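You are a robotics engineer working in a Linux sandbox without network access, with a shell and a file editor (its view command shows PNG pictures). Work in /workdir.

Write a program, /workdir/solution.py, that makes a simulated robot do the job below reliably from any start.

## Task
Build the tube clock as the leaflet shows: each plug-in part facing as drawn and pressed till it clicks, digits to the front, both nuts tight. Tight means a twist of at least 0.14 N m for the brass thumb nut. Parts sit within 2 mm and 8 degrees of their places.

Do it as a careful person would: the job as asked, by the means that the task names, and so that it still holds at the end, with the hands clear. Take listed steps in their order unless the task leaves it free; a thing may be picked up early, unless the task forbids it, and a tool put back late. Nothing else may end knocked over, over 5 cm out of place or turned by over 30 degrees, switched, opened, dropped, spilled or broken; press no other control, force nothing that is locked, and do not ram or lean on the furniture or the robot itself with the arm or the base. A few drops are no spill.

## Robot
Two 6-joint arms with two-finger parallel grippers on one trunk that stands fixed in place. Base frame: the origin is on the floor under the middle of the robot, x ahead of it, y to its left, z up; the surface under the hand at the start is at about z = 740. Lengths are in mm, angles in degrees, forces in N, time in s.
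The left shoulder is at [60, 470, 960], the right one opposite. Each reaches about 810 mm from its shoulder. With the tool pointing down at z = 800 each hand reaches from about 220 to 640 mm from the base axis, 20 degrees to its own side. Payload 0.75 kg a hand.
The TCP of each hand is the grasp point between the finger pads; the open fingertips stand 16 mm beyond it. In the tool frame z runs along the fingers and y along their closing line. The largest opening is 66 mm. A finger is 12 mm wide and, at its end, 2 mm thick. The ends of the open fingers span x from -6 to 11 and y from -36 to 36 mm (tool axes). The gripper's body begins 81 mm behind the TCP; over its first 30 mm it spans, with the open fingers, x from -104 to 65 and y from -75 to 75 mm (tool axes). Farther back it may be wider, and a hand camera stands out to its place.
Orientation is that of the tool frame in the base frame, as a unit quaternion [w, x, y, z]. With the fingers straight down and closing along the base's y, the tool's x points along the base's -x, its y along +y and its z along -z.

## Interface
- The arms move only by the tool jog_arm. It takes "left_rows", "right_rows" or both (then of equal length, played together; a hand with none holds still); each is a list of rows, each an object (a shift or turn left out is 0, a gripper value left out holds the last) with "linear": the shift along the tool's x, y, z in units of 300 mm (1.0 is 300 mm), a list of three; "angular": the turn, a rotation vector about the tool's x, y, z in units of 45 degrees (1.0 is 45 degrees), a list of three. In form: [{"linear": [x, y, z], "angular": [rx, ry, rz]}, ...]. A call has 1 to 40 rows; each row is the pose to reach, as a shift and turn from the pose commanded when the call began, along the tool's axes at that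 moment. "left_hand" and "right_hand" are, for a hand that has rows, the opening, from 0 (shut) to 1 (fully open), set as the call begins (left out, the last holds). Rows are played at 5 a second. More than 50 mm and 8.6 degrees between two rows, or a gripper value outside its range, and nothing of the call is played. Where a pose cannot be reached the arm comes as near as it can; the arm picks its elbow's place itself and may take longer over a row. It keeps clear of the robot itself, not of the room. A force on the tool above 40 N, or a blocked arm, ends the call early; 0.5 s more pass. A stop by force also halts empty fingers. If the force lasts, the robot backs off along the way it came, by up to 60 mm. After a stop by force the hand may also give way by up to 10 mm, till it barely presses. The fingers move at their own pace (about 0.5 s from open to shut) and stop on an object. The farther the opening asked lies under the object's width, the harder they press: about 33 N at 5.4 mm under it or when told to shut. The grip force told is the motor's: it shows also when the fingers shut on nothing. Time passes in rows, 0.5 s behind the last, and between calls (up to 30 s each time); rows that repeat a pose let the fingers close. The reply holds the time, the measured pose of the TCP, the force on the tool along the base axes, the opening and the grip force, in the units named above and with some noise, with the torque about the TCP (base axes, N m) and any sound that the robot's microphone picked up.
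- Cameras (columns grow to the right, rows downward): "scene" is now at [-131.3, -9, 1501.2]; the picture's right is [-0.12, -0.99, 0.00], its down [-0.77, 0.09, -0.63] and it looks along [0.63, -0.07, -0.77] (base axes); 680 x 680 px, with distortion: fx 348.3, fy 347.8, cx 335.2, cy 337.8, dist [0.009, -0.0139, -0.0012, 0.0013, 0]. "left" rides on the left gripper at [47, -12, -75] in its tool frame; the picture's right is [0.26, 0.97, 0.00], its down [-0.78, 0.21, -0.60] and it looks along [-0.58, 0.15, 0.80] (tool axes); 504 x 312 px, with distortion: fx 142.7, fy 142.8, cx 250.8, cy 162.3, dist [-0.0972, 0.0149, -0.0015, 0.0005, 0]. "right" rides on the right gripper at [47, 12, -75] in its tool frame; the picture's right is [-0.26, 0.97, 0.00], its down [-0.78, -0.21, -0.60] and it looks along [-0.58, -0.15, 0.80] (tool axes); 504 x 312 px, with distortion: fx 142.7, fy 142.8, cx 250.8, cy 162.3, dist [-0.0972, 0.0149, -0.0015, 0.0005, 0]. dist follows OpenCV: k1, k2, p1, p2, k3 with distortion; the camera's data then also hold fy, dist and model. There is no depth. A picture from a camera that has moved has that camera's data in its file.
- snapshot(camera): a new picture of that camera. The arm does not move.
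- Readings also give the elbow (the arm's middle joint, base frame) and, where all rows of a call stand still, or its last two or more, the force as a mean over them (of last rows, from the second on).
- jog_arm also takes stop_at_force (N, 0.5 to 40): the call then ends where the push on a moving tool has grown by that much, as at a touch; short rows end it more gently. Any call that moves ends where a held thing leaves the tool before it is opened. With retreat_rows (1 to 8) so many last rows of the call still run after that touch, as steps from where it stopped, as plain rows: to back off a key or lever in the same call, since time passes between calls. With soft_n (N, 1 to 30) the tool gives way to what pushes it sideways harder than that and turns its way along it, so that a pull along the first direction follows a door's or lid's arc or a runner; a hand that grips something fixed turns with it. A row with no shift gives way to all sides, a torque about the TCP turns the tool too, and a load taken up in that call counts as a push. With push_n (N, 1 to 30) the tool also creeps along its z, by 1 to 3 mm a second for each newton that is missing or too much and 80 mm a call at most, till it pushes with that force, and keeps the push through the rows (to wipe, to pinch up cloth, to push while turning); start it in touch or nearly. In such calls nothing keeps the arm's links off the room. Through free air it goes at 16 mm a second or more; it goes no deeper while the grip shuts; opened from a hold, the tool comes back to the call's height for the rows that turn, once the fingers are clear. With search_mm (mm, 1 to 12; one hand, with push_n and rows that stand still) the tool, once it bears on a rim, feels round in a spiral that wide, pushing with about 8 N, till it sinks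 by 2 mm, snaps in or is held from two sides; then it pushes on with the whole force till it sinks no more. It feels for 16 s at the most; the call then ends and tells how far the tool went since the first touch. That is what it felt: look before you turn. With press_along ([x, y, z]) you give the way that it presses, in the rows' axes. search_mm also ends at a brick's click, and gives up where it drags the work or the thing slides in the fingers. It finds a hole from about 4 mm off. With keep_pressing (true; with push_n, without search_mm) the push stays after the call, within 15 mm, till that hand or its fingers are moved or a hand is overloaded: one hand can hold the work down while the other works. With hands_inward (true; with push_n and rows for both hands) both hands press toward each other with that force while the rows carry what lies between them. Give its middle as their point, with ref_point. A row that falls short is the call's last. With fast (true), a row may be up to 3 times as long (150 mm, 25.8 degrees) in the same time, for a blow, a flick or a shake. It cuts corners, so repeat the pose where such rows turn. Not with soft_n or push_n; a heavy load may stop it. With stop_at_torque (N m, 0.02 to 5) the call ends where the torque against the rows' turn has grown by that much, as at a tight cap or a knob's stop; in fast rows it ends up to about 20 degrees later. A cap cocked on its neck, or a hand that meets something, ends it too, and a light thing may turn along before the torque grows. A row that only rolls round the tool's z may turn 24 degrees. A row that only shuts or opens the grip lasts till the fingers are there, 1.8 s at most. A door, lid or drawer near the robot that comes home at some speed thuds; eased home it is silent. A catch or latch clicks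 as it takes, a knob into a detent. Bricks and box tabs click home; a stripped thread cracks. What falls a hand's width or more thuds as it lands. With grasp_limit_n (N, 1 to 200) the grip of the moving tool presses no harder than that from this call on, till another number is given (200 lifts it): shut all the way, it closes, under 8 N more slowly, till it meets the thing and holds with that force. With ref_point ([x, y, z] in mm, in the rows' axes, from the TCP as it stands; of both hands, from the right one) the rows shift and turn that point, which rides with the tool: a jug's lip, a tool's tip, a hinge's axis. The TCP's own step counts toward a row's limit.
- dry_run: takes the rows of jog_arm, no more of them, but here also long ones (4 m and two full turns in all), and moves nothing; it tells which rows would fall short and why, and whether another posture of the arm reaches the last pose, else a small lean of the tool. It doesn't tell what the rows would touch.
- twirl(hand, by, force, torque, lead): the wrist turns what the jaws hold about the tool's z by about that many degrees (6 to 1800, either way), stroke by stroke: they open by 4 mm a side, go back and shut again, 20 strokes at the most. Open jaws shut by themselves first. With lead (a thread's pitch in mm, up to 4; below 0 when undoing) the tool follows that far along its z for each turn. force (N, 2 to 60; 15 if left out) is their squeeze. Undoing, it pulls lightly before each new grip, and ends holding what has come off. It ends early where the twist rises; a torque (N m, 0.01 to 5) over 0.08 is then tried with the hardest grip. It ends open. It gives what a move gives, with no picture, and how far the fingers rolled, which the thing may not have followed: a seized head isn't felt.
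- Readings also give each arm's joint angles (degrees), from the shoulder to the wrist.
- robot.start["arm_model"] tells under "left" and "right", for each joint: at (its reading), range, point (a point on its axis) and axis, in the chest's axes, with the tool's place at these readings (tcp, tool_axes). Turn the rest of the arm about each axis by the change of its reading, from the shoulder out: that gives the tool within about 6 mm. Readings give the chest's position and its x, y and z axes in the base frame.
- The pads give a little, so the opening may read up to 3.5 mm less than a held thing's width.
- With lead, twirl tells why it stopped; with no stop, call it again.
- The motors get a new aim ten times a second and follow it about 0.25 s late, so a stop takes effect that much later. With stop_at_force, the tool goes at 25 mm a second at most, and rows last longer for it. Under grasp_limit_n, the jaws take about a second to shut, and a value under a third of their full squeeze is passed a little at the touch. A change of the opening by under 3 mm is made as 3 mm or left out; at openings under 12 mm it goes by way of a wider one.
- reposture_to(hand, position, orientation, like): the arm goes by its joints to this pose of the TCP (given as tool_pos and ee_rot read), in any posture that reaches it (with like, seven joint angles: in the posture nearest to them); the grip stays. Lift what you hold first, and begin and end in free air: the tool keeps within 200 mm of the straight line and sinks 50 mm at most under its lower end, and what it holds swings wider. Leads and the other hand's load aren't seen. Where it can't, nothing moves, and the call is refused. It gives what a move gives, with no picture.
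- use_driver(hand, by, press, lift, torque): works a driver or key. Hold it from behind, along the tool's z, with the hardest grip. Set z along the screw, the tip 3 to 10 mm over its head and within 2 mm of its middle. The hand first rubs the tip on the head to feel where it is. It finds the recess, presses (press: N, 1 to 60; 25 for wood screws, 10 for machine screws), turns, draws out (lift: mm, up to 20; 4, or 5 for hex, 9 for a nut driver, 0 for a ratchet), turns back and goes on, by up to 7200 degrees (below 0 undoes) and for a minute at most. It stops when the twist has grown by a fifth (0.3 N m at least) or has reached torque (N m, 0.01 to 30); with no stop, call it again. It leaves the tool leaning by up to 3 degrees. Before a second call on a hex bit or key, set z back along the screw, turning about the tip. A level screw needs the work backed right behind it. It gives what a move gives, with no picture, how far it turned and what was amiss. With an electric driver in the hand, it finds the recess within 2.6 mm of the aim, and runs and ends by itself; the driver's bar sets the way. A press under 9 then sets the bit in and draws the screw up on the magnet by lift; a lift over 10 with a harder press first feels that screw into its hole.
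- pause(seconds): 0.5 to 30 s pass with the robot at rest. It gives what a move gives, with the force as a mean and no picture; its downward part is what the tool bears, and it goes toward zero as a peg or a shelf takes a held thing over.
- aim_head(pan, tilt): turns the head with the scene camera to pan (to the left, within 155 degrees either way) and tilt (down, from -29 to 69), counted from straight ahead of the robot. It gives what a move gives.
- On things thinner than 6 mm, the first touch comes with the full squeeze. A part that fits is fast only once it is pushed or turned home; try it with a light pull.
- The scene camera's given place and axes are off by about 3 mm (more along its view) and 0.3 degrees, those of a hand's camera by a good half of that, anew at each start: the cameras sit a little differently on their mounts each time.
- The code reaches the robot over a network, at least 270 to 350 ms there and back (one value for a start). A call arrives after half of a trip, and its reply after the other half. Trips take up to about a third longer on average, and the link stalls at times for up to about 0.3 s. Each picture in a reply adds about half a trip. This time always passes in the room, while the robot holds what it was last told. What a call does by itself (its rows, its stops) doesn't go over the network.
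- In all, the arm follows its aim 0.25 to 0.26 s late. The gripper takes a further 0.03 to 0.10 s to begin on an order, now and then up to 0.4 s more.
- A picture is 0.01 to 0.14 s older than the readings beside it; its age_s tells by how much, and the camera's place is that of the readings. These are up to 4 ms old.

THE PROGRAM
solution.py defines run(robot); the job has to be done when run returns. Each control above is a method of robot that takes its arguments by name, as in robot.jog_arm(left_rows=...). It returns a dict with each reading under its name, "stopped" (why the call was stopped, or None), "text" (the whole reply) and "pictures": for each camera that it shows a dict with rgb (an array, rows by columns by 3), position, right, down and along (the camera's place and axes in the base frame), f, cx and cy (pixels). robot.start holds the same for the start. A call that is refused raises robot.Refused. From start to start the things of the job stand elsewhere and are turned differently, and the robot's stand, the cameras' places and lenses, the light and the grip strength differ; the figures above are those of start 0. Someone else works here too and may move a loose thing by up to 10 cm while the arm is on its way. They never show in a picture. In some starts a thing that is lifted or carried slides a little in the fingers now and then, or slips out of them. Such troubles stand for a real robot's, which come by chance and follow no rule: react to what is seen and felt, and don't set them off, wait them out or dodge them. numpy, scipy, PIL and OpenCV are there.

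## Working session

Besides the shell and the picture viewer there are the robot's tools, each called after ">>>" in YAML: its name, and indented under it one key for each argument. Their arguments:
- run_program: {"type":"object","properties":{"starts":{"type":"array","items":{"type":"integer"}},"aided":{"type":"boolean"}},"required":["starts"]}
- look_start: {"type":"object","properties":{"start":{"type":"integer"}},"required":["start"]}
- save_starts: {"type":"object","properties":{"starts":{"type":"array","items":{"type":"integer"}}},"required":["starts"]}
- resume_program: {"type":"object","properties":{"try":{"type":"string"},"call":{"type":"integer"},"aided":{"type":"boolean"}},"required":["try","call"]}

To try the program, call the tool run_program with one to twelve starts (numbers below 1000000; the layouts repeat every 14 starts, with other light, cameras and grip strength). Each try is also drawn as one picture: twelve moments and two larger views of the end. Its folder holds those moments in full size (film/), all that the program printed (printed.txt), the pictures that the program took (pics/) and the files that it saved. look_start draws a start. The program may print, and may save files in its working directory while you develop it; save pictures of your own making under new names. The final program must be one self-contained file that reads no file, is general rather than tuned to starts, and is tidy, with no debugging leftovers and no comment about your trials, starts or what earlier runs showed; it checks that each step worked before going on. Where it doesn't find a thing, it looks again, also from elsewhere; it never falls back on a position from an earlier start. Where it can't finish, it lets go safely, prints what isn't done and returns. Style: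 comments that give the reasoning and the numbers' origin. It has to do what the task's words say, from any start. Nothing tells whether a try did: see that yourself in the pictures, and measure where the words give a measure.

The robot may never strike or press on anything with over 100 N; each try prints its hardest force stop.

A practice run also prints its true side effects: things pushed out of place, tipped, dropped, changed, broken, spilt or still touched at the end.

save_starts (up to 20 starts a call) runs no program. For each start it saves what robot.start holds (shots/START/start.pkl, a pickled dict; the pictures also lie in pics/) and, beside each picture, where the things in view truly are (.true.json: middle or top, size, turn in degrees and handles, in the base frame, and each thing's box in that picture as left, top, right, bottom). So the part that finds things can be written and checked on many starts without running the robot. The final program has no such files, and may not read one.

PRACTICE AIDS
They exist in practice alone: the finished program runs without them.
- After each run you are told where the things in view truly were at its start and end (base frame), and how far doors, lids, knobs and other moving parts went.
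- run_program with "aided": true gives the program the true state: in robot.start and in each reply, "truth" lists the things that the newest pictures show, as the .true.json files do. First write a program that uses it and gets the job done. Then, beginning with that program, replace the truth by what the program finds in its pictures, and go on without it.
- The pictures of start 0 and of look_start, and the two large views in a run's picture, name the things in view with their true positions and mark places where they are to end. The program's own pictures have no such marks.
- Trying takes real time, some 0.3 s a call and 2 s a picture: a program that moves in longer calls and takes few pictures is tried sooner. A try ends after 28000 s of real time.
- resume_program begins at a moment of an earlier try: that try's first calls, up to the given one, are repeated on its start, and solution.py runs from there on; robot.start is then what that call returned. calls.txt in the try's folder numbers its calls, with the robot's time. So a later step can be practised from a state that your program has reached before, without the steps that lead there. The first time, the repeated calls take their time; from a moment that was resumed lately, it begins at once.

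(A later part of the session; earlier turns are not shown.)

```bash
cd /workdir && cat src/30_things.py src/40_look.py
```

```text
PAINTS = {
    "walnut": (105, 72, 55), "board": (58, 82, 62), "ring": (235, 230, 220), "ring wall": (150, 160, 150),
    "black": (38, 38, 40), "red": (165, 55, 45), "blue": (50, 80, 165), "yellow": (235, 200, 50),
    "silver": (205, 205, 205), "brass": (185, 145, 50), "gold": (205, 165, 70), "pads": (85, 100, 62),
    "hole": (15, 15, 15), "beech": (215, 180, 130), "navy": (30, 35, 80), "white": (235, 235, 235),
    "lead": (220, 215, 205), "legs": (110, 110, 110), "print": (90, 90, 90), "grey": (60, 60, 62),
    "walnut rim": (105, 72, 55), "orange": (190, 105, 50), "mica": (200, 190, 175),
    "stripe": (230, 220, 200), "screen": (50, 48, 52), "disc": (130, 125, 115), "copper": (190, 105, 55),
    "glass": (150, 125, 95), "shade": (45, 38, 28), "bore": (120, 90, 55),
}

FINGER = [np.array(points, float) for points in (
    [(0, 0, 17), (9, 0.4, 18), (9.1, 2.5, 16), (16.4, 18, -20), (13, 3, -26), (22, 25, -44),
     (20, 5.5, -69), (-25, 35, -55), (-28, 8.5, -71)],
    [(20, 11.5, -33), (24, 8, -42), (22, 9, -56), (14, 33, -33), (26, 33, -44), (22.5, 28, -56),
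     (-20, 10, -60), (-18, 34, -71)],
    [(-2, 30, -52), (17, 29, -52), (14, 12, -85), (14, 34, -87), (-30, 12, -85), (-30, 45, -85),
     (-27, 10, -55)])]
FINGER_EDGES = [(np.array([(-3.2, 0.84, 10), (-14.0, 3.78, -20)]), (-1, 0)),
                (np.array([(9.94, 4.24, 12), (13.97, 12.92, -8)]), (0, -1))]


TABLE = 740.0
BOARD, SOCKET_RIM, RING_TOP, STUD_TOP = 16.7, 20.2, 24.0, 52.2
RING_Y, ROW_Y, STUD_X, STUD_Y = -14.0, 17.05, 98.0, 4.0
RINGS = (-74.0, -48.0, -13.0, 13.0, 48.0, 74.0)


def base_model():
    solids = [Solid((0, 0, 109.5, 34.55), 1.9, 13.8, "walnut rim", "walnut"),
              Solid((0, 0, 108.6, 33.65), 13.8, 14.4, "walnut", "walnut rim"), Solid((0, 0, 105, 30.8), 14.4, BOARD, "board")]
    for x in RINGS:
        at = (x, RING_Y)
        solids += [Solid((*at, 11.95), RING_TOP - 0.3, RING_TOP, "ring", holes=[(*at, 10.1)]),
                   Solid((*at, 11.95), BOARD, RING_TOP - 0.3, "ring", "ring wall", [(*at, 10.1)], "ring"),
                   Solid((*at, 10.2), BOARD, 22.5, "lead", "ring wall", [(*at, 8.5)]),
                   Solid((*at, 5.8), BOARD, BOARD + 0.1, "pads", holes=[(*at, 4.2)])]
    for x, inside, paint in ((-55, (18.65, 8.45), "black"), (-2, (15.7, 9.65), "red"),
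                             (40, (10.7, 9.65), "blue"), (70, (6.75,), "black")):
        solids.append(Solid((x, ROW_Y, *np.add(inside, 1.6)), BOARD, SOCKET_RIM, paint, holes=[(x, ROW_Y, *inside)]))
    solids += [Solid(mark, BOARD, BOARD + 0.1, paint) for mark, paint in (
        ((-69, ROW_Y, 2.8), "white"), ((-8.9, ROW_Y, 6.2, 6.2), "yellow"), ((37.6, ROW_Y, 6.2), "silver"))]
    for side in (1, -1):
        stud = (side * STUD_X, STUD_Y, 2.1)
        solids += [Solid(stud, BOARD, 43, "brass"), Solid(stud, 43, STUD_TOP, "gold")]
    return solids


BASE = base_model()
CHIP = [Solid((0, 0, 18, 6.7), 1.7, 7.9, "black"), Solid((0, 0, 18, 7.85), 0.2, 5.2, "legs", holes=[(0, 0, 30, 6.65)]),
        Solid((-14.8, 0, 2.55), 7.9, 8, "white"), Solid((3.15, 0, 11.9, 2.3), 7.9, 8, "print")]
RED = [Solid((0, 0, 15, 9), 0, 5, "black"), Solid((0, 0, 15, 9), 5, 6.9, "red"),
       Solid((-7.25, 0, 6.3, 6.45), 6.9, 14.6, "yellow"), Solid((8.1, 0, 4.4), 6.9, 15.7, "navy"),
       Solid((8.1, 0, 3.85), 15.7, 15.8, "silver")]
BLUE = [Solid((0, 0, 10, 9), 0, 5.2, "black"), Solid((0, 0, 10, 9), 5.2, 7, "blue"),
        Solid((-2.55, 0, 6.3), 7, 10.9, "silver"), Solid((7.4, 0, 1.85, 4.8), 7, 9.3, "grey")]
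BUZZER = [Solid((0, 0, 6), 0, 11.9, "black"), Solid((0, 0, 5.5), 11.9, 12, "white")]
SLEEVE = [Solid((0, 0, 7), 0, 19, "grey", "black", [(0, 0, 3.1)], "hole"), Solid((0, 0, 3.2), 0, 3, "hole")]
NUT = [Solid((0, 0, 10.4), 0.4, 12.3, "brass"), Solid((0, 0, 2.6), 12.3, 12.4, "hole")]
PLATE = [Solid((0, 0, 108, 29), 0, 2.8, "gold", holes=[(x, RING_Y, 10.5) for x in RINGS]
               + [(side * STUD_X, STUD_Y, 2.55) for side in (1, -1)])]
RESTING_PLATE = PLATE + [Solid((0, 0, 104, 26), -1, -0.1, "shade")] + [
    Solid((side * 74, RING_Y, 6, 12), -1, 0, "beech") for side in (1, -1)]

TUBE = [Solid((0, 0, 8.9), 11, 19.1, "glass", "black"), Solid((0, -8.9, 1.35, 0.2), 11, 18.7, "stripe"),
        Solid((0, 0, 7.7), 23.5, 24.1, "disc"), Solid((0, 2.4, 6.35, 0.4), 25.7, 53.4, "screen"),
        Solid((0, 33.8, 5.05), -2.3, -1.5, "copper", holes=[(0, 33.8, 4.55)], lying=True),
        Solid((0, 44.5, 4.0), -2.3, -1.5, "copper", holes=[(0, 44.5, 3.5)], lying=True),
        Solid((0, 0, 7.6), 54.2, 54.8, "mica")]
LOOSE_TUBE = [Solid((0, 0, 8.9), 0, 11, "black")] + TUBE
TABLE_GREY = 145.0
HOLES = [(x, y) for y in (-26, 26) for x in (-46, 0, 46)]
RACK = [Solid((0, 0, 68, 46), 5, 16, "beech", holes=[(x, y, 9.5) for x, y in HOLES], inner="bore"),
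        Solid((0, 0, 68, 46), 0, 5, "bore", "beech")]
TUBE_SKETCH = [TUBE[0], Solid((0, 0, 5), 24, 54, "screen"), TUBE[-1]]
FULL_RACK = RACK + [solid.moved(x, y, 5) for x, y in HOLES for solid in TUBE_SKETCH]


class Kind:
    """A kind of thing.  size is (half length, half width, height) or (radius, height); it is sought at
    turns step apart, looks the same after period, and lies rest above the table."""

    def __init__(self, name, solids, size, step=360, period=360, rest=0.0, sketch=None):
        self.name, self.solids, self.size, self.rest = name, solids, size, rest
        self.turns, self.sketch = np.arange(0, period, step), sketch or solids
        self.large, self.round = size[0] > 30, step == 360


KINDS = {kind.name: kind for kind in (
    Kind("base", BASE, (110, 35, 17), 6, sketch=BASE[:3] + BASE[3:27:4] + BASE[31:34]),
    Kind("rack", FULL_RACK, (68, 46, 17), 10, 180), Kind("plate", PLATE, (108, 29, 3), 6, rest=12.0, sketch=RESTING_PLATE),
    Kind("chip", CHIP, (18, 8, 8), 18), Kind("red module", RED, (15, 9, 16), 20),
    Kind("blue module", BLUE, (10, 9, 11), 30), Kind("buzzer", BUZZER, (6, 12)), Kind("sleeve", SLEEVE, (7, 19)),
    Kind("nut", NUT, (10.5, 13)), Kind("tube", LOOSE_TUBE, (9.5, 67), 15))}

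# Heights above the table of a seated part's foot, of the sockets' rims and of the studs' tops, as felt.
SEATED, RIM, STUD = 18.0, 22.0, 49.0
PLATE_SEAT, NUT_SEAT, NUT_LOOSE = 36.5, 39.6, 44.3
# The leaflet's steps in their order: what goes on, and its places on the base.
STEPS = [("chip", [(-55, ROW_Y, SEATED)]), ("red module", [(-2, ROW_Y, SEATED)]),
         ("blue module", [(40, ROW_Y, SEATED)]), ("buzzer", [(70, ROW_Y, SEATED)]),
         ("sleeve", [(side * STUD_X, STUD_Y, SEATED) for side in (-1, 1)]), ("plate", [(0, 0, PLATE_SEAT)]),
         ("nut", [(side * STUD_X, STUD_Y, NUT_SEAT) for side in (-1, 1)]),
         ("tube", [(x, RING_Y, SEATED) for x in RINGS])]
PLUGS = [name for name, _ in STEPS[:4]]

def finger_points(points, opening, sign):
    return (points + (0, opening / 2, 0)) * (1, sign, 1)


def finger_mask(lens, mount, opening):
    """The pixels of a hand's picture that its own fingers and body fill."""
    mask = np.zeros((lens.height, lens.width), np.uint8)
    steps = np.linspace(0, 1, 6, endpoint=False)[:, None]
    for piece in FINGER:
        for sign in (1, -1):
            points = carry(inv(mount), finger_points(piece, opening, sign))
            points[:, 2] = np.maximum(points[:, 2], 2)
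            flat = (points[:, :2] / points[:, 2:]).astype(np.float32)
            hull = points[cv2.convexHull(flat, returnPoints=False)[:, 0]][:, None]
            rim = (hull * (1 - steps) + np.roll(hull, -1, 0) * steps).reshape(-1, 3)
            cv2.fillPoly(mask, [np.round(lens.pixels(rim) * 8).astype(np.int32)], 1, shift=3)
    mask[int(0.86 * lens.height):] = 1
    return grow(mask, 2)


def stencil(shot, solids, frame, soft):
    """The model as this picture would show it under even light: its window, its cover and its colours."""
    seen = inv(shot.camera) @ frame
    left, top, right, bottom = window = shot.lens.window(carry(seen, corners_of(solids)), 5)
    if min(right - left, bottom - top) < 6:
        return window, np.zeros((1, 1), np.float32), None
    label, _, faces = draw(solids, seen, shot.lens, window)
    colours = np.vstack([np.zeros((1, 3), np.float32), nominal(faces)])[label].mean(0)
    return window, (label > 0).mean(0, dtype=np.float32), blur(colours, np.hypot(soft, shot.lens.blur))


def sums(image, window, reach, weights):
    """The sum of the picture times the weights, for each shift of the window by up to reach rows and columns."""
    rows, columns = np.broadcast_to(np.ceil(reach).astype(int), 2)
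    left, top, right, bottom = np.add(window, (-columns, -rows, columns, rows))
    height, width = image.shape[:2]
    part = cv2.copyMakeBorder(image[max(top, 0):bottom, max(left, 0):right], max(-top, 0), max(bottom - height, 0),
                              max(-left, 0), max(right - width, 0), cv2.BORDER_CONSTANT)
    return cv2.matchTemplate(part, weights.astype(np.float32), cv2.TM_CCORR)


def best_shift(shot, frame, window, body, scores):
    """The best score, and the pose moved on its own level to where that was."""
    row, column = np.subtract(np.unravel_index(scores.argmax(), scores.shape), np.floor_divide(scores.shape, 2))
    rows, columns = np.nonzero(body)
    middle = np.array([window[0] + columns.mean(), window[1] + rows.mean()])
    before, after = shot.on_level([middle, middle + (column, row)], frame[2, 3] + 8)
    return float(scores.max()), shifted(frame, after - before)


def slide(shot, solids, frame, reach, soft=1.0):
    """Finds a large thing by the pattern within its outline, up to reach pixels from frame."""
    window, body, colours = stencil(shot, solids, frame, soft)
    if body.sum() < 8:
        return 0.0, frame
    drawn = colours + (1 - blur(body, np.hypot(soft, shot.lens.blur)))[..., None] * shot.usual_colour(window)
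    drawn = (drawn - Match.spread(drawn, body, 4 + soft)) * body[..., None]
    image, energy = shot.detail(soft)
    scale = np.sqrt((sums(energy, window, reach, body) + 20 * body.sum()) * (drawn ** 2).sum() + 1e-6)
    return best_shift(shot, frame, window, body, sums(image, window, reach, drawn) / scale)


def spot(shot, solids, frame, reach, soft=0.6):
    """Finds a small thing by how it stands out from the table, up to reach pixels from frame.

    The score is the share of the contrast there that the model explains in its own colours.
    """
    window, body, colours = stencil(shot, solids, frame, soft)
    if body.sum() < 4:
        return 0.0, frame
    body = blur(body, np.hypot(soft, shot.lens.blur))
    near = np.minimum(8 * blur(body, 2.0), 1)
    free, ground, contrast, products = shot.contrast(np.sqrt(body.sum()), soft)

    def total(image, weights):
        return sums(image, window, reach, weights)

    # With the picture as ground * (1 - body) + gain * colours, all terms of the squared error are sums.
    energy = total(products[0], near)
    bare = energy + 2 * total(products[1], body) + total(products[2], body ** 2)
    overlap = total(contrast, colours) + total(ground, colours * body[..., None])
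    own = total(free, (colours ** 2).sum(-1)) + 1e-3
    light = total(ground, np.dstack([near / 3] * 3)) / (total(free, near) + 1e-3) / TABLE_GREY
    gain = np.clip(overlap / own, 0.7 * light, 1.4 * light)
    error = bare - 2 * gain * overlap + gain ** 2 * own
    return best_shift(shot, frame, window, body > 0.1, (energy - error) / (energy + 40 * near.sum()))


def from_above(shot, middle, span, grain):
    """A part of the table as a camera in the same place would show it looking straight down, grain mm to the pixel."""
    eye, corner = shot.camera[:3, 3], middle[:2] + span
    size = np.ceil(2 * np.asarray(span) / grain).astype(int)
    lens = Lens({"rgb": np.empty(size), "f": (eye[2] - TABLE) / grain,
                 "cx": (corner[1] - eye[1]) / grain, "cy": (corner[0] - eye[0]) / grain})
    camera = pose(eye, np.array([-Y, -X, -Z]).T)
    at = shot.pixels(carry(camera, np.dstack([lens.flat, np.ones(size)]))).astype(np.float32)
    hidden = cv2.remap(shot.hidden.astype(np.uint8), at, None, cv2.INTER_NEAREST, borderValue=1) > 0
    return Shot(cv2.remap(blur(shot.image, 0.7), at, None, cv2.INTER_LINEAR), lens, camera, hidden)


def specks(shot, middle, span, count=45):
    """Places on the table within span of middle where something small stands out, the plainest first."""
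    size = 18 * shot.lens.focus[0] / norm(middle - shot.camera[:3, 3])
    strength = blur(np.linalg.norm(shot.contrast(size, 0.6)[2], axis=-1), size / 4)
    rows, columns = np.nonzero((strength == cv2.dilate(strength, np.ones((5, 5)))) & (strength > 7))
    order = np.argsort(-strength[rows, columns])
    places = shot.on_level(np.c_[columns, rows][order], TABLE + 6) - Z * 6
    ahead = carry(inv(shot.camera), places)[:, 2] > 0
    return places[ahead & (np.abs(places - middle)[:, :2] < span).all(1)][:count]


def search(shot, kind, middle, span, count=4, sketch=None):
    """The likeliest poses of a kind of thing within span (x and y) of middle, at any turn, as (score, pose)."""
    found, sketch = [], sketch or kind.sketch
    if kind.large:
        # Tall things lean away from the camera, so the model is drawn anew for each 320 mm of the table's width.
        above = from_above(shot, middle, np.add(span, 120), 3.5)
        strips = int(span[1] / 160) + 1
        for y in middle[1] + span[1] * ((2 * np.arange(strips) + 1) / strips - 1):
            reach = np.array([span[0], span[1] / strips]) / 3.5
            found += [slide(above, sketch, level(middle[0], y, TABLE + kind.rest, yaw), reach) for yaw in kind.turns]
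    else:
        for place in specks(shot, middle, span):
            reach = 10 * shot.lens.focus[0] / norm(place - shot.camera[:3, 3])
            found += [spot(shot, sketch, level(*place, yaw), reach) for yaw in kind.turns]
    best = []
    for score, frame in sorted(found, key=lambda entry: -entry[0]):
        if len(best) < count and all(norm(frame[:2, 3] - other[:2, 3]) > max(14, kind.size[-2])
                                     or (kind.large and frame[:2, 0] @ other[:2, 0] < 0) for _, other in best):
            best.append((score, frame))
    return best


def find_mount(lens, grey, mount):
    """Shifts a camera's mount until the open fingers' straight edges fall where the picture shows them."""
    grey, given = blur(grey, 0.7), mount
    for reach in (7, 4, 2.5):
        steps, rows, misses = np.arange(-reach, reach, 0.1), [np.eye(3) * 0.2], [0.2 * gap(given, mount)[:3]]
        for (tip, root), outside in FINGER_EDGES:
            for sign in (1, -1):
                points = finger_points(np.linspace(tip, root, 14), WIDEST, sign)
                at, *others = (lens.pixels(carry(inv(shifted(mount, by)), points)) for by in (0 * X, X, Y, Z))
                across = (at[-1] - at[0])[::-1] * (1, -1) / norm(at[-1] - at[0])
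                across *= np.sign(across @ (np.multiply(outside, (sign, 1))))
                spots = at[:, None] + steps[:, None] * across
                beyond, before = (map_coordinates(grey, (spots + k * across).T[::-1]).T for k in (0.7, -0.7))
                rise = beyond - before
                found = (rise.max(1) > 8) & (rise.argmax(1) % (len(steps) - 1) > 0)
                if found.sum() > 5:
                    for half in np.array_split(np.flatnonzero(found), 2):
                        rows.append([[(other - at)[half].mean(0) @ across for other in others]])
                        misses.append([np.median(steps[rise.argmax(1)[half]])])
        mount = shifted(mount, np.linalg.lstsq(np.vstack(rows), np.concatenate(misses), rcond=None)[0])
    return mount
```

```bash
cd /workdir && cat src/50_arm.py src/55_room.py src/60_calib.py
```

```text
# ----------------------------------------------------------------------------
# The arms.
# ----------------------------------------------------------------------------

# Link lengths as robot.start["arm_model"] gives them.
UPPER_ARM, FOREARM, HAND = np.array([59.55, 0.0, 300.0]), 300.0, 199.7
TOOL_DOWN = np.diag([-1.0, 1.0, -1.0])
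WIDEST = 66.0
# The joints' ranges from the same model, less a few degrees; the wrist is kept bent, off its singular line.
LOWEST, HIGHEST = np.array([-120.0, -60, 14, -110, 6, -170]), np.array([120.0, 68, 150, 110, 122, 170])
# Friction: a joint stays put until its order leads by SLACK degrees, and then stops within SCATTER.
SLACK = np.array([0.11, 0.8, 0.32, 0.2, 0.12, 0.12])
SCATTER = np.array([0.06, 0.07, 0.11, 0.1, 0.14, 0.14])
# N m for each degree by which an order leads its joint, from force readings against a fixed stop.
STIFFNESS = np.array([1.6, 4.6, 4.0, 1.0, 2.1, 0.25])


def quaternion_axes(quaternion):
    w, x, y, z = quaternion
    return Rotation.from_quat([x, y, z, w]).as_matrix()


def heading_vector(heading):
    return turn(Z * heading)[:, 0]


def heading_of(vector):
    return float(np.degrees(np.arctan2(vector[1], vector[0])))


def pointing(heading, lean=0.0, toward=None):
    """Tool axes with the camera on the near side as one looks along heading, and the fingers
    leaning from straight down toward that heading or another one."""
    way = heading_vector(heading if toward is None else toward)
    return turn(np.cross(way, Z) * lean) @ turn(Z * heading) @ TOOL_DOWN


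def camera_pose(picture):
    left, _, right = np.linalg.svd(np.stack([picture["right"], picture["down"], picture["along"]], 1))
    return pose(picture["position"], left @ right)


class Kinematics:
    """An arm's six joints, counted about the base's z or y when all stand at 0."""

    def __init__(self, shoulder):
        self.shoulder = np.asarray(shoulder, float)

    def chain(self, joints):
        """The tool's pose and its Jacobian (mm and degrees for a degree)."""
        axes, place, lines = np.eye(3), self.shoulder, []
        for angle, axis, link in zip(joints, (Z, Y, Y, Z, Y, Z), (0 * Z, UPPER_ARM, FOREARM * Z, 0 * Z, 0 * Z, HAND * Z)):
            lines.append((axes @ axis, place))
            axes = axes @ turn(axis * angle)
            place = place + axes @ link
        directions, points = np.array(lines).transpose(1, 0, 2)
        return pose(place, axes), np.c_[np.radians(np.cross(directions, place - points)), directions].T

    def forward(self, joints):
        return self.chain(joints)[0]

    def inverse(self, tool):
        """The joints for a pose with the elbow up and the wrist bent down, or None beyond reach."""
        wrist = tool[:3, 3] - HAND * tool[:3, 2] - self.shoulder
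        out, far, upper = np.hypot(*wrist[:2]), norm(wrist), norm(UPPER_ARM)
        cosine = (upper ** 2 + far ** 2 - FOREARM ** 2) / (2 * upper * far)
        if abs(cosine) >= 1:
            return None
        waist = np.degrees(np.arctan2(wrist[1], wrist[0]))
        first = np.arctan2(out, wrist[2]) - np.arccos(cosine)
        second = np.degrees(np.arctan2(out - upper * np.sin(first), wrist[2] - upper * np.cos(first)))
        shoulder = np.degrees(first - np.arctan2(UPPER_ARM[0], UPPER_ARM[2]))
        rest = (turn(Z * waist) @ turn(Y * second)).T @ tool[:3, :3]
        roll, bend, spin = np.degrees([np.arctan2(rest[1, 2], rest[0, 2]), np.arccos(np.clip(rest[2, 2], -1, 1)),
                                       np.arctan2(rest[2, 1], -rest[2, 0])])
        return np.array([waist, shoulder, second - shoulder, roll, bend, spin])


class Arm(Kinematics):
    """An arm with its camera.  Poses are those of the real fingers, not the ones that the motors tell."""

    def __init__(self, link, side):
        start = link.robot.start
        super().__init__(np.add(start["chest position"], start["arm_model"][side]["point"][1]))
        self.link, self.side = link, side
        self.signs = np.ones(6) if side == "right" else np.array([-1.0, 1, 1, -1, 1, -1])
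        self.offsets, self.stand, self.bend = np.zeros(6), np.zeros(3), np.eye(4)
        self.read(start)
        self.order = self.joints.copy()
        self.sag, self.slack = np.zeros(6), SLACK.copy()
        self.unsure = np.array([np.diag([0.3, 0.2 * slack]) ** 2 for slack in SLACK])
        self.lens = Lens(start["pictures"][side])
        self.told_mount = inv(self.forward(self.joints)) @ camera_pose(start["pictures"][side])
        self.mount = self.told_mount.copy()
        self.brightest = np.zeros((self.lens.height, self.lens.width), np.float32)
        self.views, self.held, self.parked = [], None, False
        link.arms.append(self)

    def read(self, reply):
        """The joint readings are rounded to 0.1 degrees, a millimetre at the tool; the pose sharpens them."""
        joints = np.delete(reply[self.side + "_joint angles"], 2) * self.signs
        told = pose(reply[self.side + "_tool_pos"], quaternion_axes(reply[self.side + "_ee_rot"]))
        tool, jacobian = self.chain(joints)
        weights = 1 / np.array([0.1, 0.1, 0.1, 0.05, 0.05, 0.05])
        rows = np.vstack([jacobian * weights[:, None], np.eye(6) / 0.04])
        self.joints = joints + np.linalg.lstsq(rows, np.r_[gap(told, tool) * weights, np.zeros(6)], rcond=None)[0]
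        self.force = np.array(reply[self.side + "_wrist_force"], float)
        self.torque = np.array(reply[self.side + "_torque"], float)
        self.opening = float(reply[self.side + "_opening"])

    def tool_at(self, joints):
        return shifted(self.forward(joints + self.offsets), self.stand) @ self.bend

    @property
    def tool(self):
        return self.tool_at(self.joints)

    def solve(self, tool):
        joints = self.inverse(shifted(tool, -self.stand) @ inv(self.bend))
        return None if joints is None else joints - self.offsets

    def leeway(self, tool):
        """By how many degrees the joints stay inside their ranges at this pose; below 0 it is out of reach."""
        joints = self.solve(tool)
        return -90.0 if joints is None else float(np.minimum(joints - LOWEST, HIGHEST - joints).min())

    def outward(self, point):
        return heading_of(point - self.shoulder)

    def play(self, orders, **options):
        """Sends a list of joint orders as rows.  Gives the last reply."""
        steps, last, self.parked = [], self.order, False
        for order in orders:
            step = gap(self.forward(order), self.forward(last))
            count = int(max(norm(step[:3]) / 44, norm(step[3:]) / 7.8)) + 1
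            steps += [last + (order - last) * (k + 1) / count for k in range(count)]
            last = order
        for first in range(0, len(steps), 40):
            part, back = steps[first:first + 40], inv(self.forward(self.order))
            moves = [back @ self.forward(order) for order in part]
            rows = [{"linear": (move[:3, 3] / 300).tolist(), "angular": (turn_of(move) / 45).tolist()} for move in moves]
            reply = self.link.call("jog_arm", **{self.side + "_rows": rows}, **options)
            self.order = part[-1]
            # After a stop, and after a call that pushes, the robot takes the measured pose as its order.
            if reply["stopped"] or "push_n" in options or "out of reach" in reply["text"]:
                self.order = self.joints.copy()
                reply["short"] = True
                break
        return reply

    def follow(self, path, hold=2, free=True, **options):
        """Takes the joints along a path, each led by its slack, and then eases them.

        Only a move through free air tells anything about sag and slack.
        """
        orders, last, way = [], self.joints, np.zeros(6)
        start = self.joints
        for joints in path:
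            moving = np.abs(joints - last) > SCATTER / 2
            way = np.where(moving, np.sign(joints - last), way)
            last = np.where(moving, joints, last)
            orders.append(joints + self.sag + way * self.slack)
        reply = self.play(orders + orders[-1:] * hold + [path[-1] + self.sag], **options)
        if free and "short" not in reply:
            self.learn(path[-1] - self.joints, way, np.abs(path[-1] - start).max())
        return reply

    def learn(self, short, way, travel):
        """A Kalman step for each joint's sag and slack, from how far it fell short."""
        for k in range(6):
            self.unsure[k] += np.diag([0.015 + 0.01 * min(travel, 30), 0.001 * min(travel, 30)]) ** 2
            if way[k]:
                effect = np.array([1.0, way[k]])
                gain = self.unsure[k] @ effect / (effect @ self.unsure[k] @ effect + SCATTER[k] ** 2)
                self.sag[k] += gain[0] * short[k]
                self.slack[k] = np.clip(self.slack[k] + gain[1] * short[k], SLACK[k] / 2, SLACK[k] * 2)
                self.unsure[k] -= np.outer(gain, effect @ self.unsure[k])

    def line(self, target, pace=30.0, first=None):
        """Joint positions along the straight way to a pose."""
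        first = self.joints if first is None else first
        start, goal = self.tool_at(first), self.solve(target)
        spin = goal[5] - first[5]
        step = gap(target @ pose(axes=turn(-Z * spin)), start)
        count = int(max(norm(step[:3]) / pace, norm(step[3:]) / 5, abs(spin) / 6.5)) + 1
        path = []
        for k in range(1, count):
            joints = self.solve(nudged(start, step * k / count) @ pose(axes=turn(Z * spin * k / count)))
            even = first + (goal - first) * k / count
            if joints is None or (np.minimum(joints - LOWEST, HIGHEST - joints)[:5] < 0).any():
                joints = even
            joints[5] = even[5] + wrap(joints[5] - even[5])
            path.append(joints)
        return path + [goal]

    def move(self, *targets, pace=30.0, **options):
        path = [self.joints]
        for target in targets:
            path += self.line(target, pace, path[-1])
        return self.follow(path[1:], **options)

    def settle(self, target, within=0.6, tries=4, height=0.5):
        """Moves to a pose again and again until the readings have the fingers there; height is that error's weight."""
        for _ in range(tries):
            miss = gap(target, self.tool)
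            if norm(miss[:3] * (1, 1, height)) < within and norm(miss[3:]) < 0.7:
                break
            self.move(target, pace=12)

    def lead(self, force, torque=(0, 0, 0)):
        """By how much the orders must lead the joints for the tool to exert this force and torque."""
        jacobian = self.chain(self.joints)[1]
        return (np.degrees(force) @ jacobian[:3] / 1000 + np.asarray(torque) @ jacobian[3:]) / STIFFNESS

    def press(self, force, at=(0, 0, 0), rows=6, **options):
        """Builds up a force at a point of the tool.  A plain order to go down would push sideways too, half as hard."""
        lead = self.lead(force, np.cross(self.tool[:3, :3] @ at, force) / 1000)
        lead += np.clip(lead, -self.slack, self.slack) * 0.7
        start, end = self.order, self.joints + self.sag + lead
        ramp = [start + (end - start) * (k + 1) / rows for k in range(rows)]
        return self.play(ramp + [end] * 3, **options)

    def ease(self):
        """Takes all push off the tool, so that it does not spring aside when it comes free."""
        rest = self.joints + self.sag
        return self.play([(self.order + rest) / 2] + [rest] * 3)

    def grip(self, opening, **options):
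        return self.play([self.order] * 3, **{self.side + "_hand": opening / WIDEST}, **options)

    def look(self):
        picture = self.link.call("snapshot", camera=self.side)["pictures"][self.side]
        # The joints creep; the picture's data tell where they had got to.
        flange, jacobian = self.chain(self.joints)
        self.joints = self.joints + np.linalg.lstsq(
            jacobian, gap(camera_pose(picture) @ inv(self.told_mount), flange), rcond=1e-3)[0]
        if self.opening > WIDEST - 0.5:
            self.brightest = np.maximum(self.brightest, picture["rgb"].mean(2, dtype=np.float32))
        return Shot(picture["rgb"], self.lens, self.tool @ self.mount, finger_mask(self.lens, self.mount, self.opening))


class Link:
    def __init__(self, robot):
        self.robot, self.arms, self.heard = robot, [], ""

    def call(self, name, **arguments):
        reply = getattr(self.robot, name)(**arguments)
        self.heard += str(reply.get("heard") or "")
        if "left_tool_pos" in reply:
            for arm in self.arms:
                arm.read(reply)
        return reply


# ----------------------------------------------------------------------------
# Keeping clear.  The hand is a cloud of points and each thing an upright box.
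# ----------------------------------------------------------------------------


def box_points(low, high, spacing):
    """Points on the faces of a box."""
    lines = [np.linspace(a, b, int((b - a) / spacing) + 2) for a, b in zip(low, high)]
    grid = np.stack(np.meshgrid(*lines), -1).reshape(-1, 3)
    return grid[((grid == low) | (grid == high)).any(1)]


# The body as the robot's description gives it, drawn on to the wrist, and the camera's housing.
BODY_POINTS = np.vstack([box_points((-104, -75, -111), (65, 75, -81), 20), box_points((-50, -50, -230), (65, 50, -111), 30),
                         [(x, y, z) for x, z in ((31, -88), (47, -75), (63, -62), (77, -81)) for y in (-35, -12, 12, 35)]])
# One finger, from its 2 mm end back to the slide: the corners of its section at each depth.
FINGER_POINTS = np.array([(x, y, z) for z in (16, 12, 8, 3, -3, -10, -20, -32, -45, -60)
                          for x in np.linspace(-2 - 0.36 * (16 - z), 10 + 0.2 * (16 - z), 4)
                          for y in (0.1 * (16 - z), 2.5 + 0.44 * (16 - z))])


def hand_points(opening):
    return np.vstack([finger_points(FINGER_POINTS, opening, 1), finger_points(FINGER_POINTS, opening, -1), BODY_POINTS])


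def room_around(points, boxes):
    """The least distance from points to boxes, each the pose of its foot and a size as in Kind."""
    least = np.inf
    for frame, size in boxes:
        at = np.abs(carry(inv(frame), points) - Z * size[-1] / 2)
        out = at - (*size[:2], size[2] / 2) if len(size) == 3 else np.c_[np.hypot(*at.T[:2]) - size[0], at[:, 2] - size[1] / 2]
        least = min(least, (np.linalg.norm(np.maximum(out, 0), axis=1) + np.minimum(out.max(1), 0)).min())
    return float(least)


def raised(arm, tool, by):
    """The pose so much higher, drawn in toward the shoulder as far as the arm's reach asks."""
    for back in range(0, 200, 5):
        higher = shifted(tool, Z * by - heading_vector(arm.outward(tool[:3, 3])) * back)
        if arm.leeway(higher) > 0:
            return higher
    return tool


def travel(arm, target, boxes, load=None, margin=22.0):
    """Takes the hand to a pose by the lowest way that keeps it and its load (points in the tool's frame) clear.

    The margin is twice what the soft joints sag on a long move.
    """
    points = hand_points(arm.opening) if load is None else np.vstack([hand_points(arm.opening), load])

    def room(tool):
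        cloud = carry(tool, points)
        return min(room_around(cloud, boxes), cloud[:, 2].min() - TABLE)

    start, best = arm.tool, None
    lower = min(start[2, 3], target[2, 3])
    for rise in range(0, 281, 20):
        ends = [raised(arm, tool, max(lower + rise - tool[2, 3], 0)) for tool in (start, target)]
        least = min(room(arm.tool_at(joints)) for joints in [arm.solve(ends[0])] + arm.line(ends[1], 20, arm.solve(ends[0]))
                    if joints is not None)
        if best is None or least > best[0] + 1:
            best = least, ends
        if least > margin:
            break
    over_start, over_target = best[1]
    if norm(gap(over_start, start)) > 1:
        reply = arm.move(over_start, over_target)
    else:
        reply = arm.move(over_target)
    if norm(gap(over_target, target)) > 1 and not reply["stopped"]:
        reply = arm.move(target, pace=20)
    return reply


def view_pose(arm, point, distance, spin=0.0, lean=0.0, toward=0.0):
    """A tool pose that has the point in the free upper half of the hand's picture.

    spin and toward count from the line that leads out from the shoulder.  The tool leans out
    farther where the arm would not reach otherwise.
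    """
    out = arm.outward(point)
    sight = np.array([-0.12, -np.sign(arm.mount[1, 3]) * 0.08, 1.0])
    for more in range(0, 60, 4):
        axes = turn(np.cross(heading_vector(out), Z) * more) @ pointing(out + spin, lean, out + toward)
        tool = pose(point - axes @ (sight * distance + arm.mount[:3, 3]), axes)
        if arm.leeway(tool) > 2:
            return tool
    return None


def calibrate(arms, anchors):
    """Finds the joints' zero errors from views of the base, which stands flat on the table.

    Each view is (joints, the base as the camera saw it, its information matrix, the number of the
    place where the base stood).  anchors holds a guess (x, y, yaw) for each place; better ones come back.
    """
    arms = [arm for arm in arms if arm.views]
    count = 14 * len(arms)
    # The robot's description allows for some degrees at the joints, and 6 mm or so in the head camera's guess.
    doubts = np.r_[np.tile([1.5, 1.5, 1.5, 3, 3, 3, 1, 1, 1, 0.2, 0.2, 0.2, 4, 4], len(arms)), np.tile([6, 6, 1], len(anchors))]
    guess = np.r_[np.zeros(count), np.ravel(anchors)]
    floor = np.diag([0.4, 0.4, 0.4, 0.3, 0.3, 0.1]) ** 2
    views = [(arm, joints, seen, np.linalg.inv(np.linalg.cholesky(4 * np.linalg.inv(sure) + floor)), place)
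             for arm in arms for joints, seen, sure, place in arm.views]

    def misses(scaled):
        values = guess + scaled * doubts
        for arm, own in zip(arms, values[:count].reshape(-1, 14)):
            arm.offsets, arm.bend, arm.stand = own[:6], pose(own[6:9], turn(own[9:12])), np.r_[own[12:], 0]
        stood = [level(x, y, TABLE, yaw) for x, y, yaw in values[count:].reshape(-1, 3)]
        return np.concatenate([white @ gap(arm.tool_at(joints) @ arm.mount @ seen, stood[place])
                               for arm, joints, seen, white, place in views] + [scaled])

    scaled = least_squares(misses, np.zeros(len(guess)), loss="soft_l1", f_scale=2, max_nfev=15).x
    misses(scaled)
    return (guess + scaled * doubts)[count:].reshape(-1, 3)


def find_blur(shot, solids, frame):
    """Cameras differ in sharpness; this keeps the blur with which the drawing fits best."""
    scores = {}
    for shot.lens.blur in (0.45, 0.55, 0.65, 0.8, 1.0, 1.25):
        match = Match(shot, solids, frame)
        scores[shot.lens.blur] = ((match.image - match.drawn) ** 2 * match.weight[..., None]).sum() / match.weight.sum()
    shot.lens.blur = min(scores, key=scores.get)
```

```bash
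cd /workdir && cat src/70_bench.py src/75_plan.py
```

```text
# ----------------------------------------------------------------------------
# What is known of the bench.
# ----------------------------------------------------------------------------

# The part of the table that the arms reach, as its middle and its half sizes.
BENCH, BENCH_SPAN = np.array([515.0, -50.0, TABLE]), np.array([275.0, 470.0])
# How far a thing that stands on the table may be from upright and from its height (mm and degrees).
ON_TABLE = (0.5, 0.1, 0.1)


class Trouble(Exception):
    """A step went wrong in a way that another try may mend."""


def upright(frame, height):
    return level(frame[0, 3], frame[1, 3], height, yaw_of(frame))


def apart(frame, other):
    return norm(frame[:2, 3] - other[:2, 3])


class Thing:
    """A part; frame is the pose of its foot, on the base once it is mounted and else in the room."""

    snug = tight = False

    def __init__(self, kind, frame):
        self.kind, self.frame = kind, frame

    def cloud(self):
        size = self.kind.size
        return box_points((-size[0], -size[-2], 0), (size[0], size[-2], size[-1]), 15)


class Bench:
    def __init__(self, link):
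        self.link, self.lens = link, Lens(link.robot.start["pictures"]["scene"])
        self.lens.blur, self.amiss = 0.6, np.zeros(3)
        self.base = self.rack = self.rest = None
        self.loose, self.mounted, self.decoys, self.clutter = [], [], [], np.zeros((0, 3))

    def wanted(self, name):
        """The places on the base that still lack this kind of part."""
        return [level(*place) for place in dict(STEPS)[name]
                if not any(thing.kind.name == name and apart(thing.frame, pose(place)) < 5 for thing in self.mounted)]

    def clock(self):
        """The model of the base with what is on it."""
        return BASE + [solid.moved(*thing.frame[:3, 3]) for thing in self.mounted for solid in thing.kind.solids]

    def boxes(self, but=None):
        """All that the hands must keep clear of."""
        boxes = [(thing.frame, thing.kind.size) for thing in self.loose if thing is not but]
        if but is None or but.kind.name != "base":
            boxes += [(self.base, KINDS["base"].size)] + [(self.base @ level(x, RING_Y, 0), (12, RING_TOP)) for x in RINGS]
            boxes += [(self.base @ level(side * STUD_X, STUD_Y, 0), (2.5, STUD)) for side in (1, -1)]
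            boxes += [(self.base @ thing.frame, thing.kind.size) for thing in self.mounted if thing is not but]
        if self.rest is not None and (but is None or but.kind.name != "plate"):
            boxes.append((self.rest, (85, 30, 12)))
        return boxes + ([] if self.rack is None else [(self.rack, KINDS["rack"].size)])

    def picture(self):
        picture = self.link.call("snapshot", camera="scene")["pictures"]["scene"]
        return Shot(picture["rgb"], self.lens, shifted(camera_pose(picture), self.amiss))

    def find_large(self, shot, kind, solids, sketch=None):
        """The pose at which a large thing fits a picture best, if it fits well."""
        best = 0.3, None
        for score, frame in search(shot, kind, BENCH, BENCH_SPAN, 3, sketch):
            match = fit(shot, solids, frame, (20, 20, *ON_TABLE, 10), (2, 1, 0), judged=0)
            if score * match.score > best[0] and match.shown > 0.5:
                best = score * match.score, upright(match.frame, frame[2, 3])
        return best[1]

    def find_again(self, shot, kind, solids, frame):
        """Looks where a large thing stood before it looks everywhere."""
        if frame is not None:
            match = fit(shot, solids, upright(frame, TABLE), (10, 10, *ON_TABLE, 5), (2, 1, 0), judged=0)
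            if match.score > 0.55:
                return upright(match.frame, TABLE)
        return self.find_large(shot, kind, solids, None if solids is kind.solids else solids)

    def of_kind(self, name):
        return [thing for thing in self.loose if thing.kind.name == name]

    def stock(self):
        """The model of the rack with the tubes that are left in it."""
        return RACK + [solid.moved(*(inv(self.rack) @ tube.frame)[:3, 3])
                       for tube in self.of_kind("tube") for solid in TUBE_SKETCH]

    def move_rack(self, rack):
        """The rack looks the same half a turn round; its tubes go with it the shorter way."""
        if rack[:2, 0] @ self.rack[:2, 0] < 0:
            rack = rack @ level(0, 0, 0, 180)
        for tube in self.of_kind("tube"):
            tube.frame = rack @ inv(self.rack) @ tube.frame
        self.rack = rack

    def mend(self, by):
        """Corrects all that the head camera has told by a shift that the hands have found."""
        self.amiss, self.clutter = self.amiss + by, self.clutter + by
        for thing in self.loose:
            thing.frame = shifted(thing.frame, by)
        self.rack, self.rest = (None if frame is None else shifted(frame, by) for frame in (self.rack, self.rest))

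    def survey(self, shot):
        """Takes stock of all things in a picture of the bench.  What it does not show is kept as known."""
        base = self.find_again(shot, KINDS["base"], self.clock() if self.mounted else BASE, self.base)
        if base is None:
            raise Trouble("the base is not in sight")
        self.base, self.loose = base, self.of_kind("tube")
        shot = shot.without(shot.cover(self.clock(), base, 1))
        if self.rack is None:
            self.rack = self.find_large(shot, KINDS["rack"], FULL_RACK)
            if self.rack is not None:
                self.loose += [Thing(KINDS["tube"], self.rack @ level(x, y, 5)) for x, y in HOLES]
        else:
            rack = self.find_again(shot, KINDS["rack"], self.stock(), self.rack)
            self.move_rack(self.rack if rack is None else rack)
        if self.rack is not None:
            shot = shot.without(shot.cover(self.stock(), self.rack, 1))
        if self.wanted("plate"):
            plate = self.find_large(shot, KINDS["plate"], RESTING_PLATE)
            if plate is not None:
                self.loose.append(Thing(KINDS["plate"], plate))
                self.rest = upright(plate, TABLE)
                shot = shot.without(shot.cover(PLATE, plate, 1))
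        self.clutter = specks(shot, BENCH, BENCH_SPAN)
        self.loose += self.small_parts(shot, BENCH, BENCH_SPAN)

    def small_parts(self, shot, middle, span):
        """Hands the specks out to the kinds of part still wanted, the best fits first."""
        kinds = [KINDS[name] for name, _ in STEPS[:-1] if name != "plate" and self.wanted(name)]
        offers = [(score, kind, frame) for kind in kinds for score, frame in search(shot, kind, middle, span, 6)]
        found = []
        for score, kind, frame in sorted(offers, key=lambda offer: -offer[0]):
            if (score > 0.55 and sum(thing.kind is kind for thing in found) < len(self.wanted(kind.name))
                    and all(apart(frame, thing.frame) > 14 for thing in found)
                    and all(thing.kind is not kind or apart(frame, thing.frame) > 14 for thing in self.decoys)):
                found.append(Thing(kind, frame))
        return found


# ----------------------------------------------------------------------------
# Choosing a grip: one that an arm can reach and has room for, both where the
# thing lies and where it is to go.
# ----------------------------------------------------------------------------

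# The outline of a finger's pad, from 35 mm up round the tip and back.
PAD = np.vstack([np.linspace(a, b, 40) for a, b in (((-14.6, 0, -18), (-2, 0, 17)), ((-2, 0, 17), (10, 0, 17)),
                                                    ((10, 0, 17), (17, 0, -18)))])
# Leaning to the camera's side, the hand clears the table up to 45 degrees; the other way its long side dips early.
LEANS = (0, 5, 10, 15, 20, 25, 30, 35, 40, 45, -5, -10, -15, -20)
ALL_ROUND = np.arange(0, 360, 15)
# How high above a part's foot the fingertips end.  A module sinks 3 mm into its socket before it needs a push, and
# its board ends at 7 mm: held at 3 mm it has 4 mm in the pads.
TIP_HEIGHTS = {"chip": 3.0, "red module": 3.2, "blue module": 3.2, "buzzer": 4.8, "sleeve": 8.0, "nut": 2.5, "tube": 45.0}


class Grip:
    """The tool's pose in a thing's frame, with its lowest point at low and the pads centred on point below top."""

    def __init__(self, point, axes, low, top, width, gape, cost):
        pad = PAD @ axes.T
        lift = low - pad[:, 2].min()
        touching = pad[pad[:, 2] + lift < top]
        self.tool = pose((*(point - (touching.min(0) + touching.max(0))[:2] / 2), lift), axes)
        self.width, self.opening, self.cost = width, min(width + gape, WIDEST), cost


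def grips(kind, rough=False):
    """The ways to hold a thing; rough ones only serve to bring it nearer."""
    if kind.name == "base":
        # The base is wider than the hand opens.  The notch between its two middle rings is near its centre.
        return [Grip((0, RING_Y), pointing(heading, lean), BOARD + 4, RING_TOP, 19, 15, 0.5 * abs(lean))
                for heading in (0, 180) for lean in LEANS if abs(lean) <= 20]
    if kind.name == "plate":
        # The fingers go into two holes and take the web between them; a finger fits a hole up to 34 degrees of lean.
        return [Grip((x, RING_Y), pointing(heading, lean) @ turn(X * roll), -4.5, 3, width, 18,
                     0.003 * x * x + 0.15 * abs(lean) + 0.5 * abs(roll))
                for x, width in ((0, 5), (30.5, 14), (-30.5, 14), (61, 5), (-61, 5)) for heading in (90, 270)
                for lean in (0, 8, 15, 20, 25, 30, 34, -8, -15) for roll in (0, 6, -6, 12, -12)]
    low, top = TIP_HEIGHTS[kind.name], min(kind.size[-1], 62)
    if len(kind.size) == 2:
        sides = [(heading, kind.size[0], 0) for heading in ALL_ROUND]
    elif rough:
        # A light part turns square to the pads when they meet it a little askew.
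        sides = [(90 * k + askew, kind.size[1 - k % 2], askew) for k in range(4) for askew in (0, 8, -8, 15, -15)]
    else:
        sides = [(0, kind.size[1], 0), (180, kind.size[1], 0)]
    steepest = 45 if rough else 15 if kind.name in PLUGS else 25
    return [Grip((0, 0), pointing(heading, lean), min(low, 2.5) if rough and low < 10 else low, top, 2 * half, 14,
                 0.15 * abs(lean) + 0.1 * max(-lean, 0) + 0.3 * abs(askew) + 0.5 * max(lean - 40, 0))
            for heading, half, askew in sides for lean in LEANS if lean <= steepest]


def reach_cost(arm, tool, lift=0.0):
    """Counts against a pose near the end of a joint's range, where the arm is stretched and least exact."""
    joints = arm.solve(tool)
    if joints is None or (lift and arm.leeway(shifted(tool, Z * lift)) < 0):
        return np.inf
    leeway = np.minimum(joints - LOWEST, HIGHEST - joints).min()
    return np.inf if leeway < 0 else 0.3 * max(14 - leeway, 0) + 0.01 * abs(joints[5])


def room_cost(tool, opening, boxes, least=1.5):
    """Counts against a pose with little room round the hand."""
    cloud = carry(tool, hand_points(opening))
    body = cloud[-len(BODY_POINTS):]
    room = min(room_around(cloud, boxes), room_around(body, boxes) - 5, body[:, 2].min() - TABLE - 5)
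    # The leaflets stand along the far edge of the mats, 690 mm out, and lean back by some 20 degrees.
    beyond = (body[:, 0] - 690 - 0.35 * (body[:, 2] - TABLE)).max()
    return np.inf if room < least else 1.5 * max(6 - room, 0) + 0.2 * max(beyond + 15, 0)


def plan(arms, thing, goals, boxes, rough=False, lift=25.0):
    """The best (arm, grip, goal) to take a thing to one of the goals, each (cost, pose); None if there is none."""
    offers = []
    for arm in arms:
        starts = [(grip.cost + reach_cost(arm, thing.frame @ grip.tool, 15), grip) for grip in grips(thing.kind, rough)]
        for cost, grip in sorted(starts, key=lambda start: start[0]):
            if cost < np.inf:
                offers.append((cost, arm, grip))
    best = np.inf, None
    for cost, arm, grip in sorted(offers, key=lambda offer: offer[0]):
        if cost > best[0]:
            break
        start = thing.frame @ grip.tool
        cost += room_cost(start, grip.opening, boxes)
        if cost > best[0] or cost == np.inf:
            continue
        spin = arm.solve(start)[5]
        ends = [(extra + reach_cost(arm, goal @ grip.tool, lift), goal) for extra, goal in goals if cost + extra < best[0]]
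        for more, goal in sorted(ends, key=lambda end: end[0]):
            if cost + more >= best[0]:
                break
            more += 0.01 * abs(arm.solve(goal @ grip.tool)[5] - spin) + room_cost(goal @ grip.tool, grip.width + 7, boxes, 0.5)
            if cost + more < best[0]:
                best = cost + more, (arm, grip, goal)
    return best[1]
```

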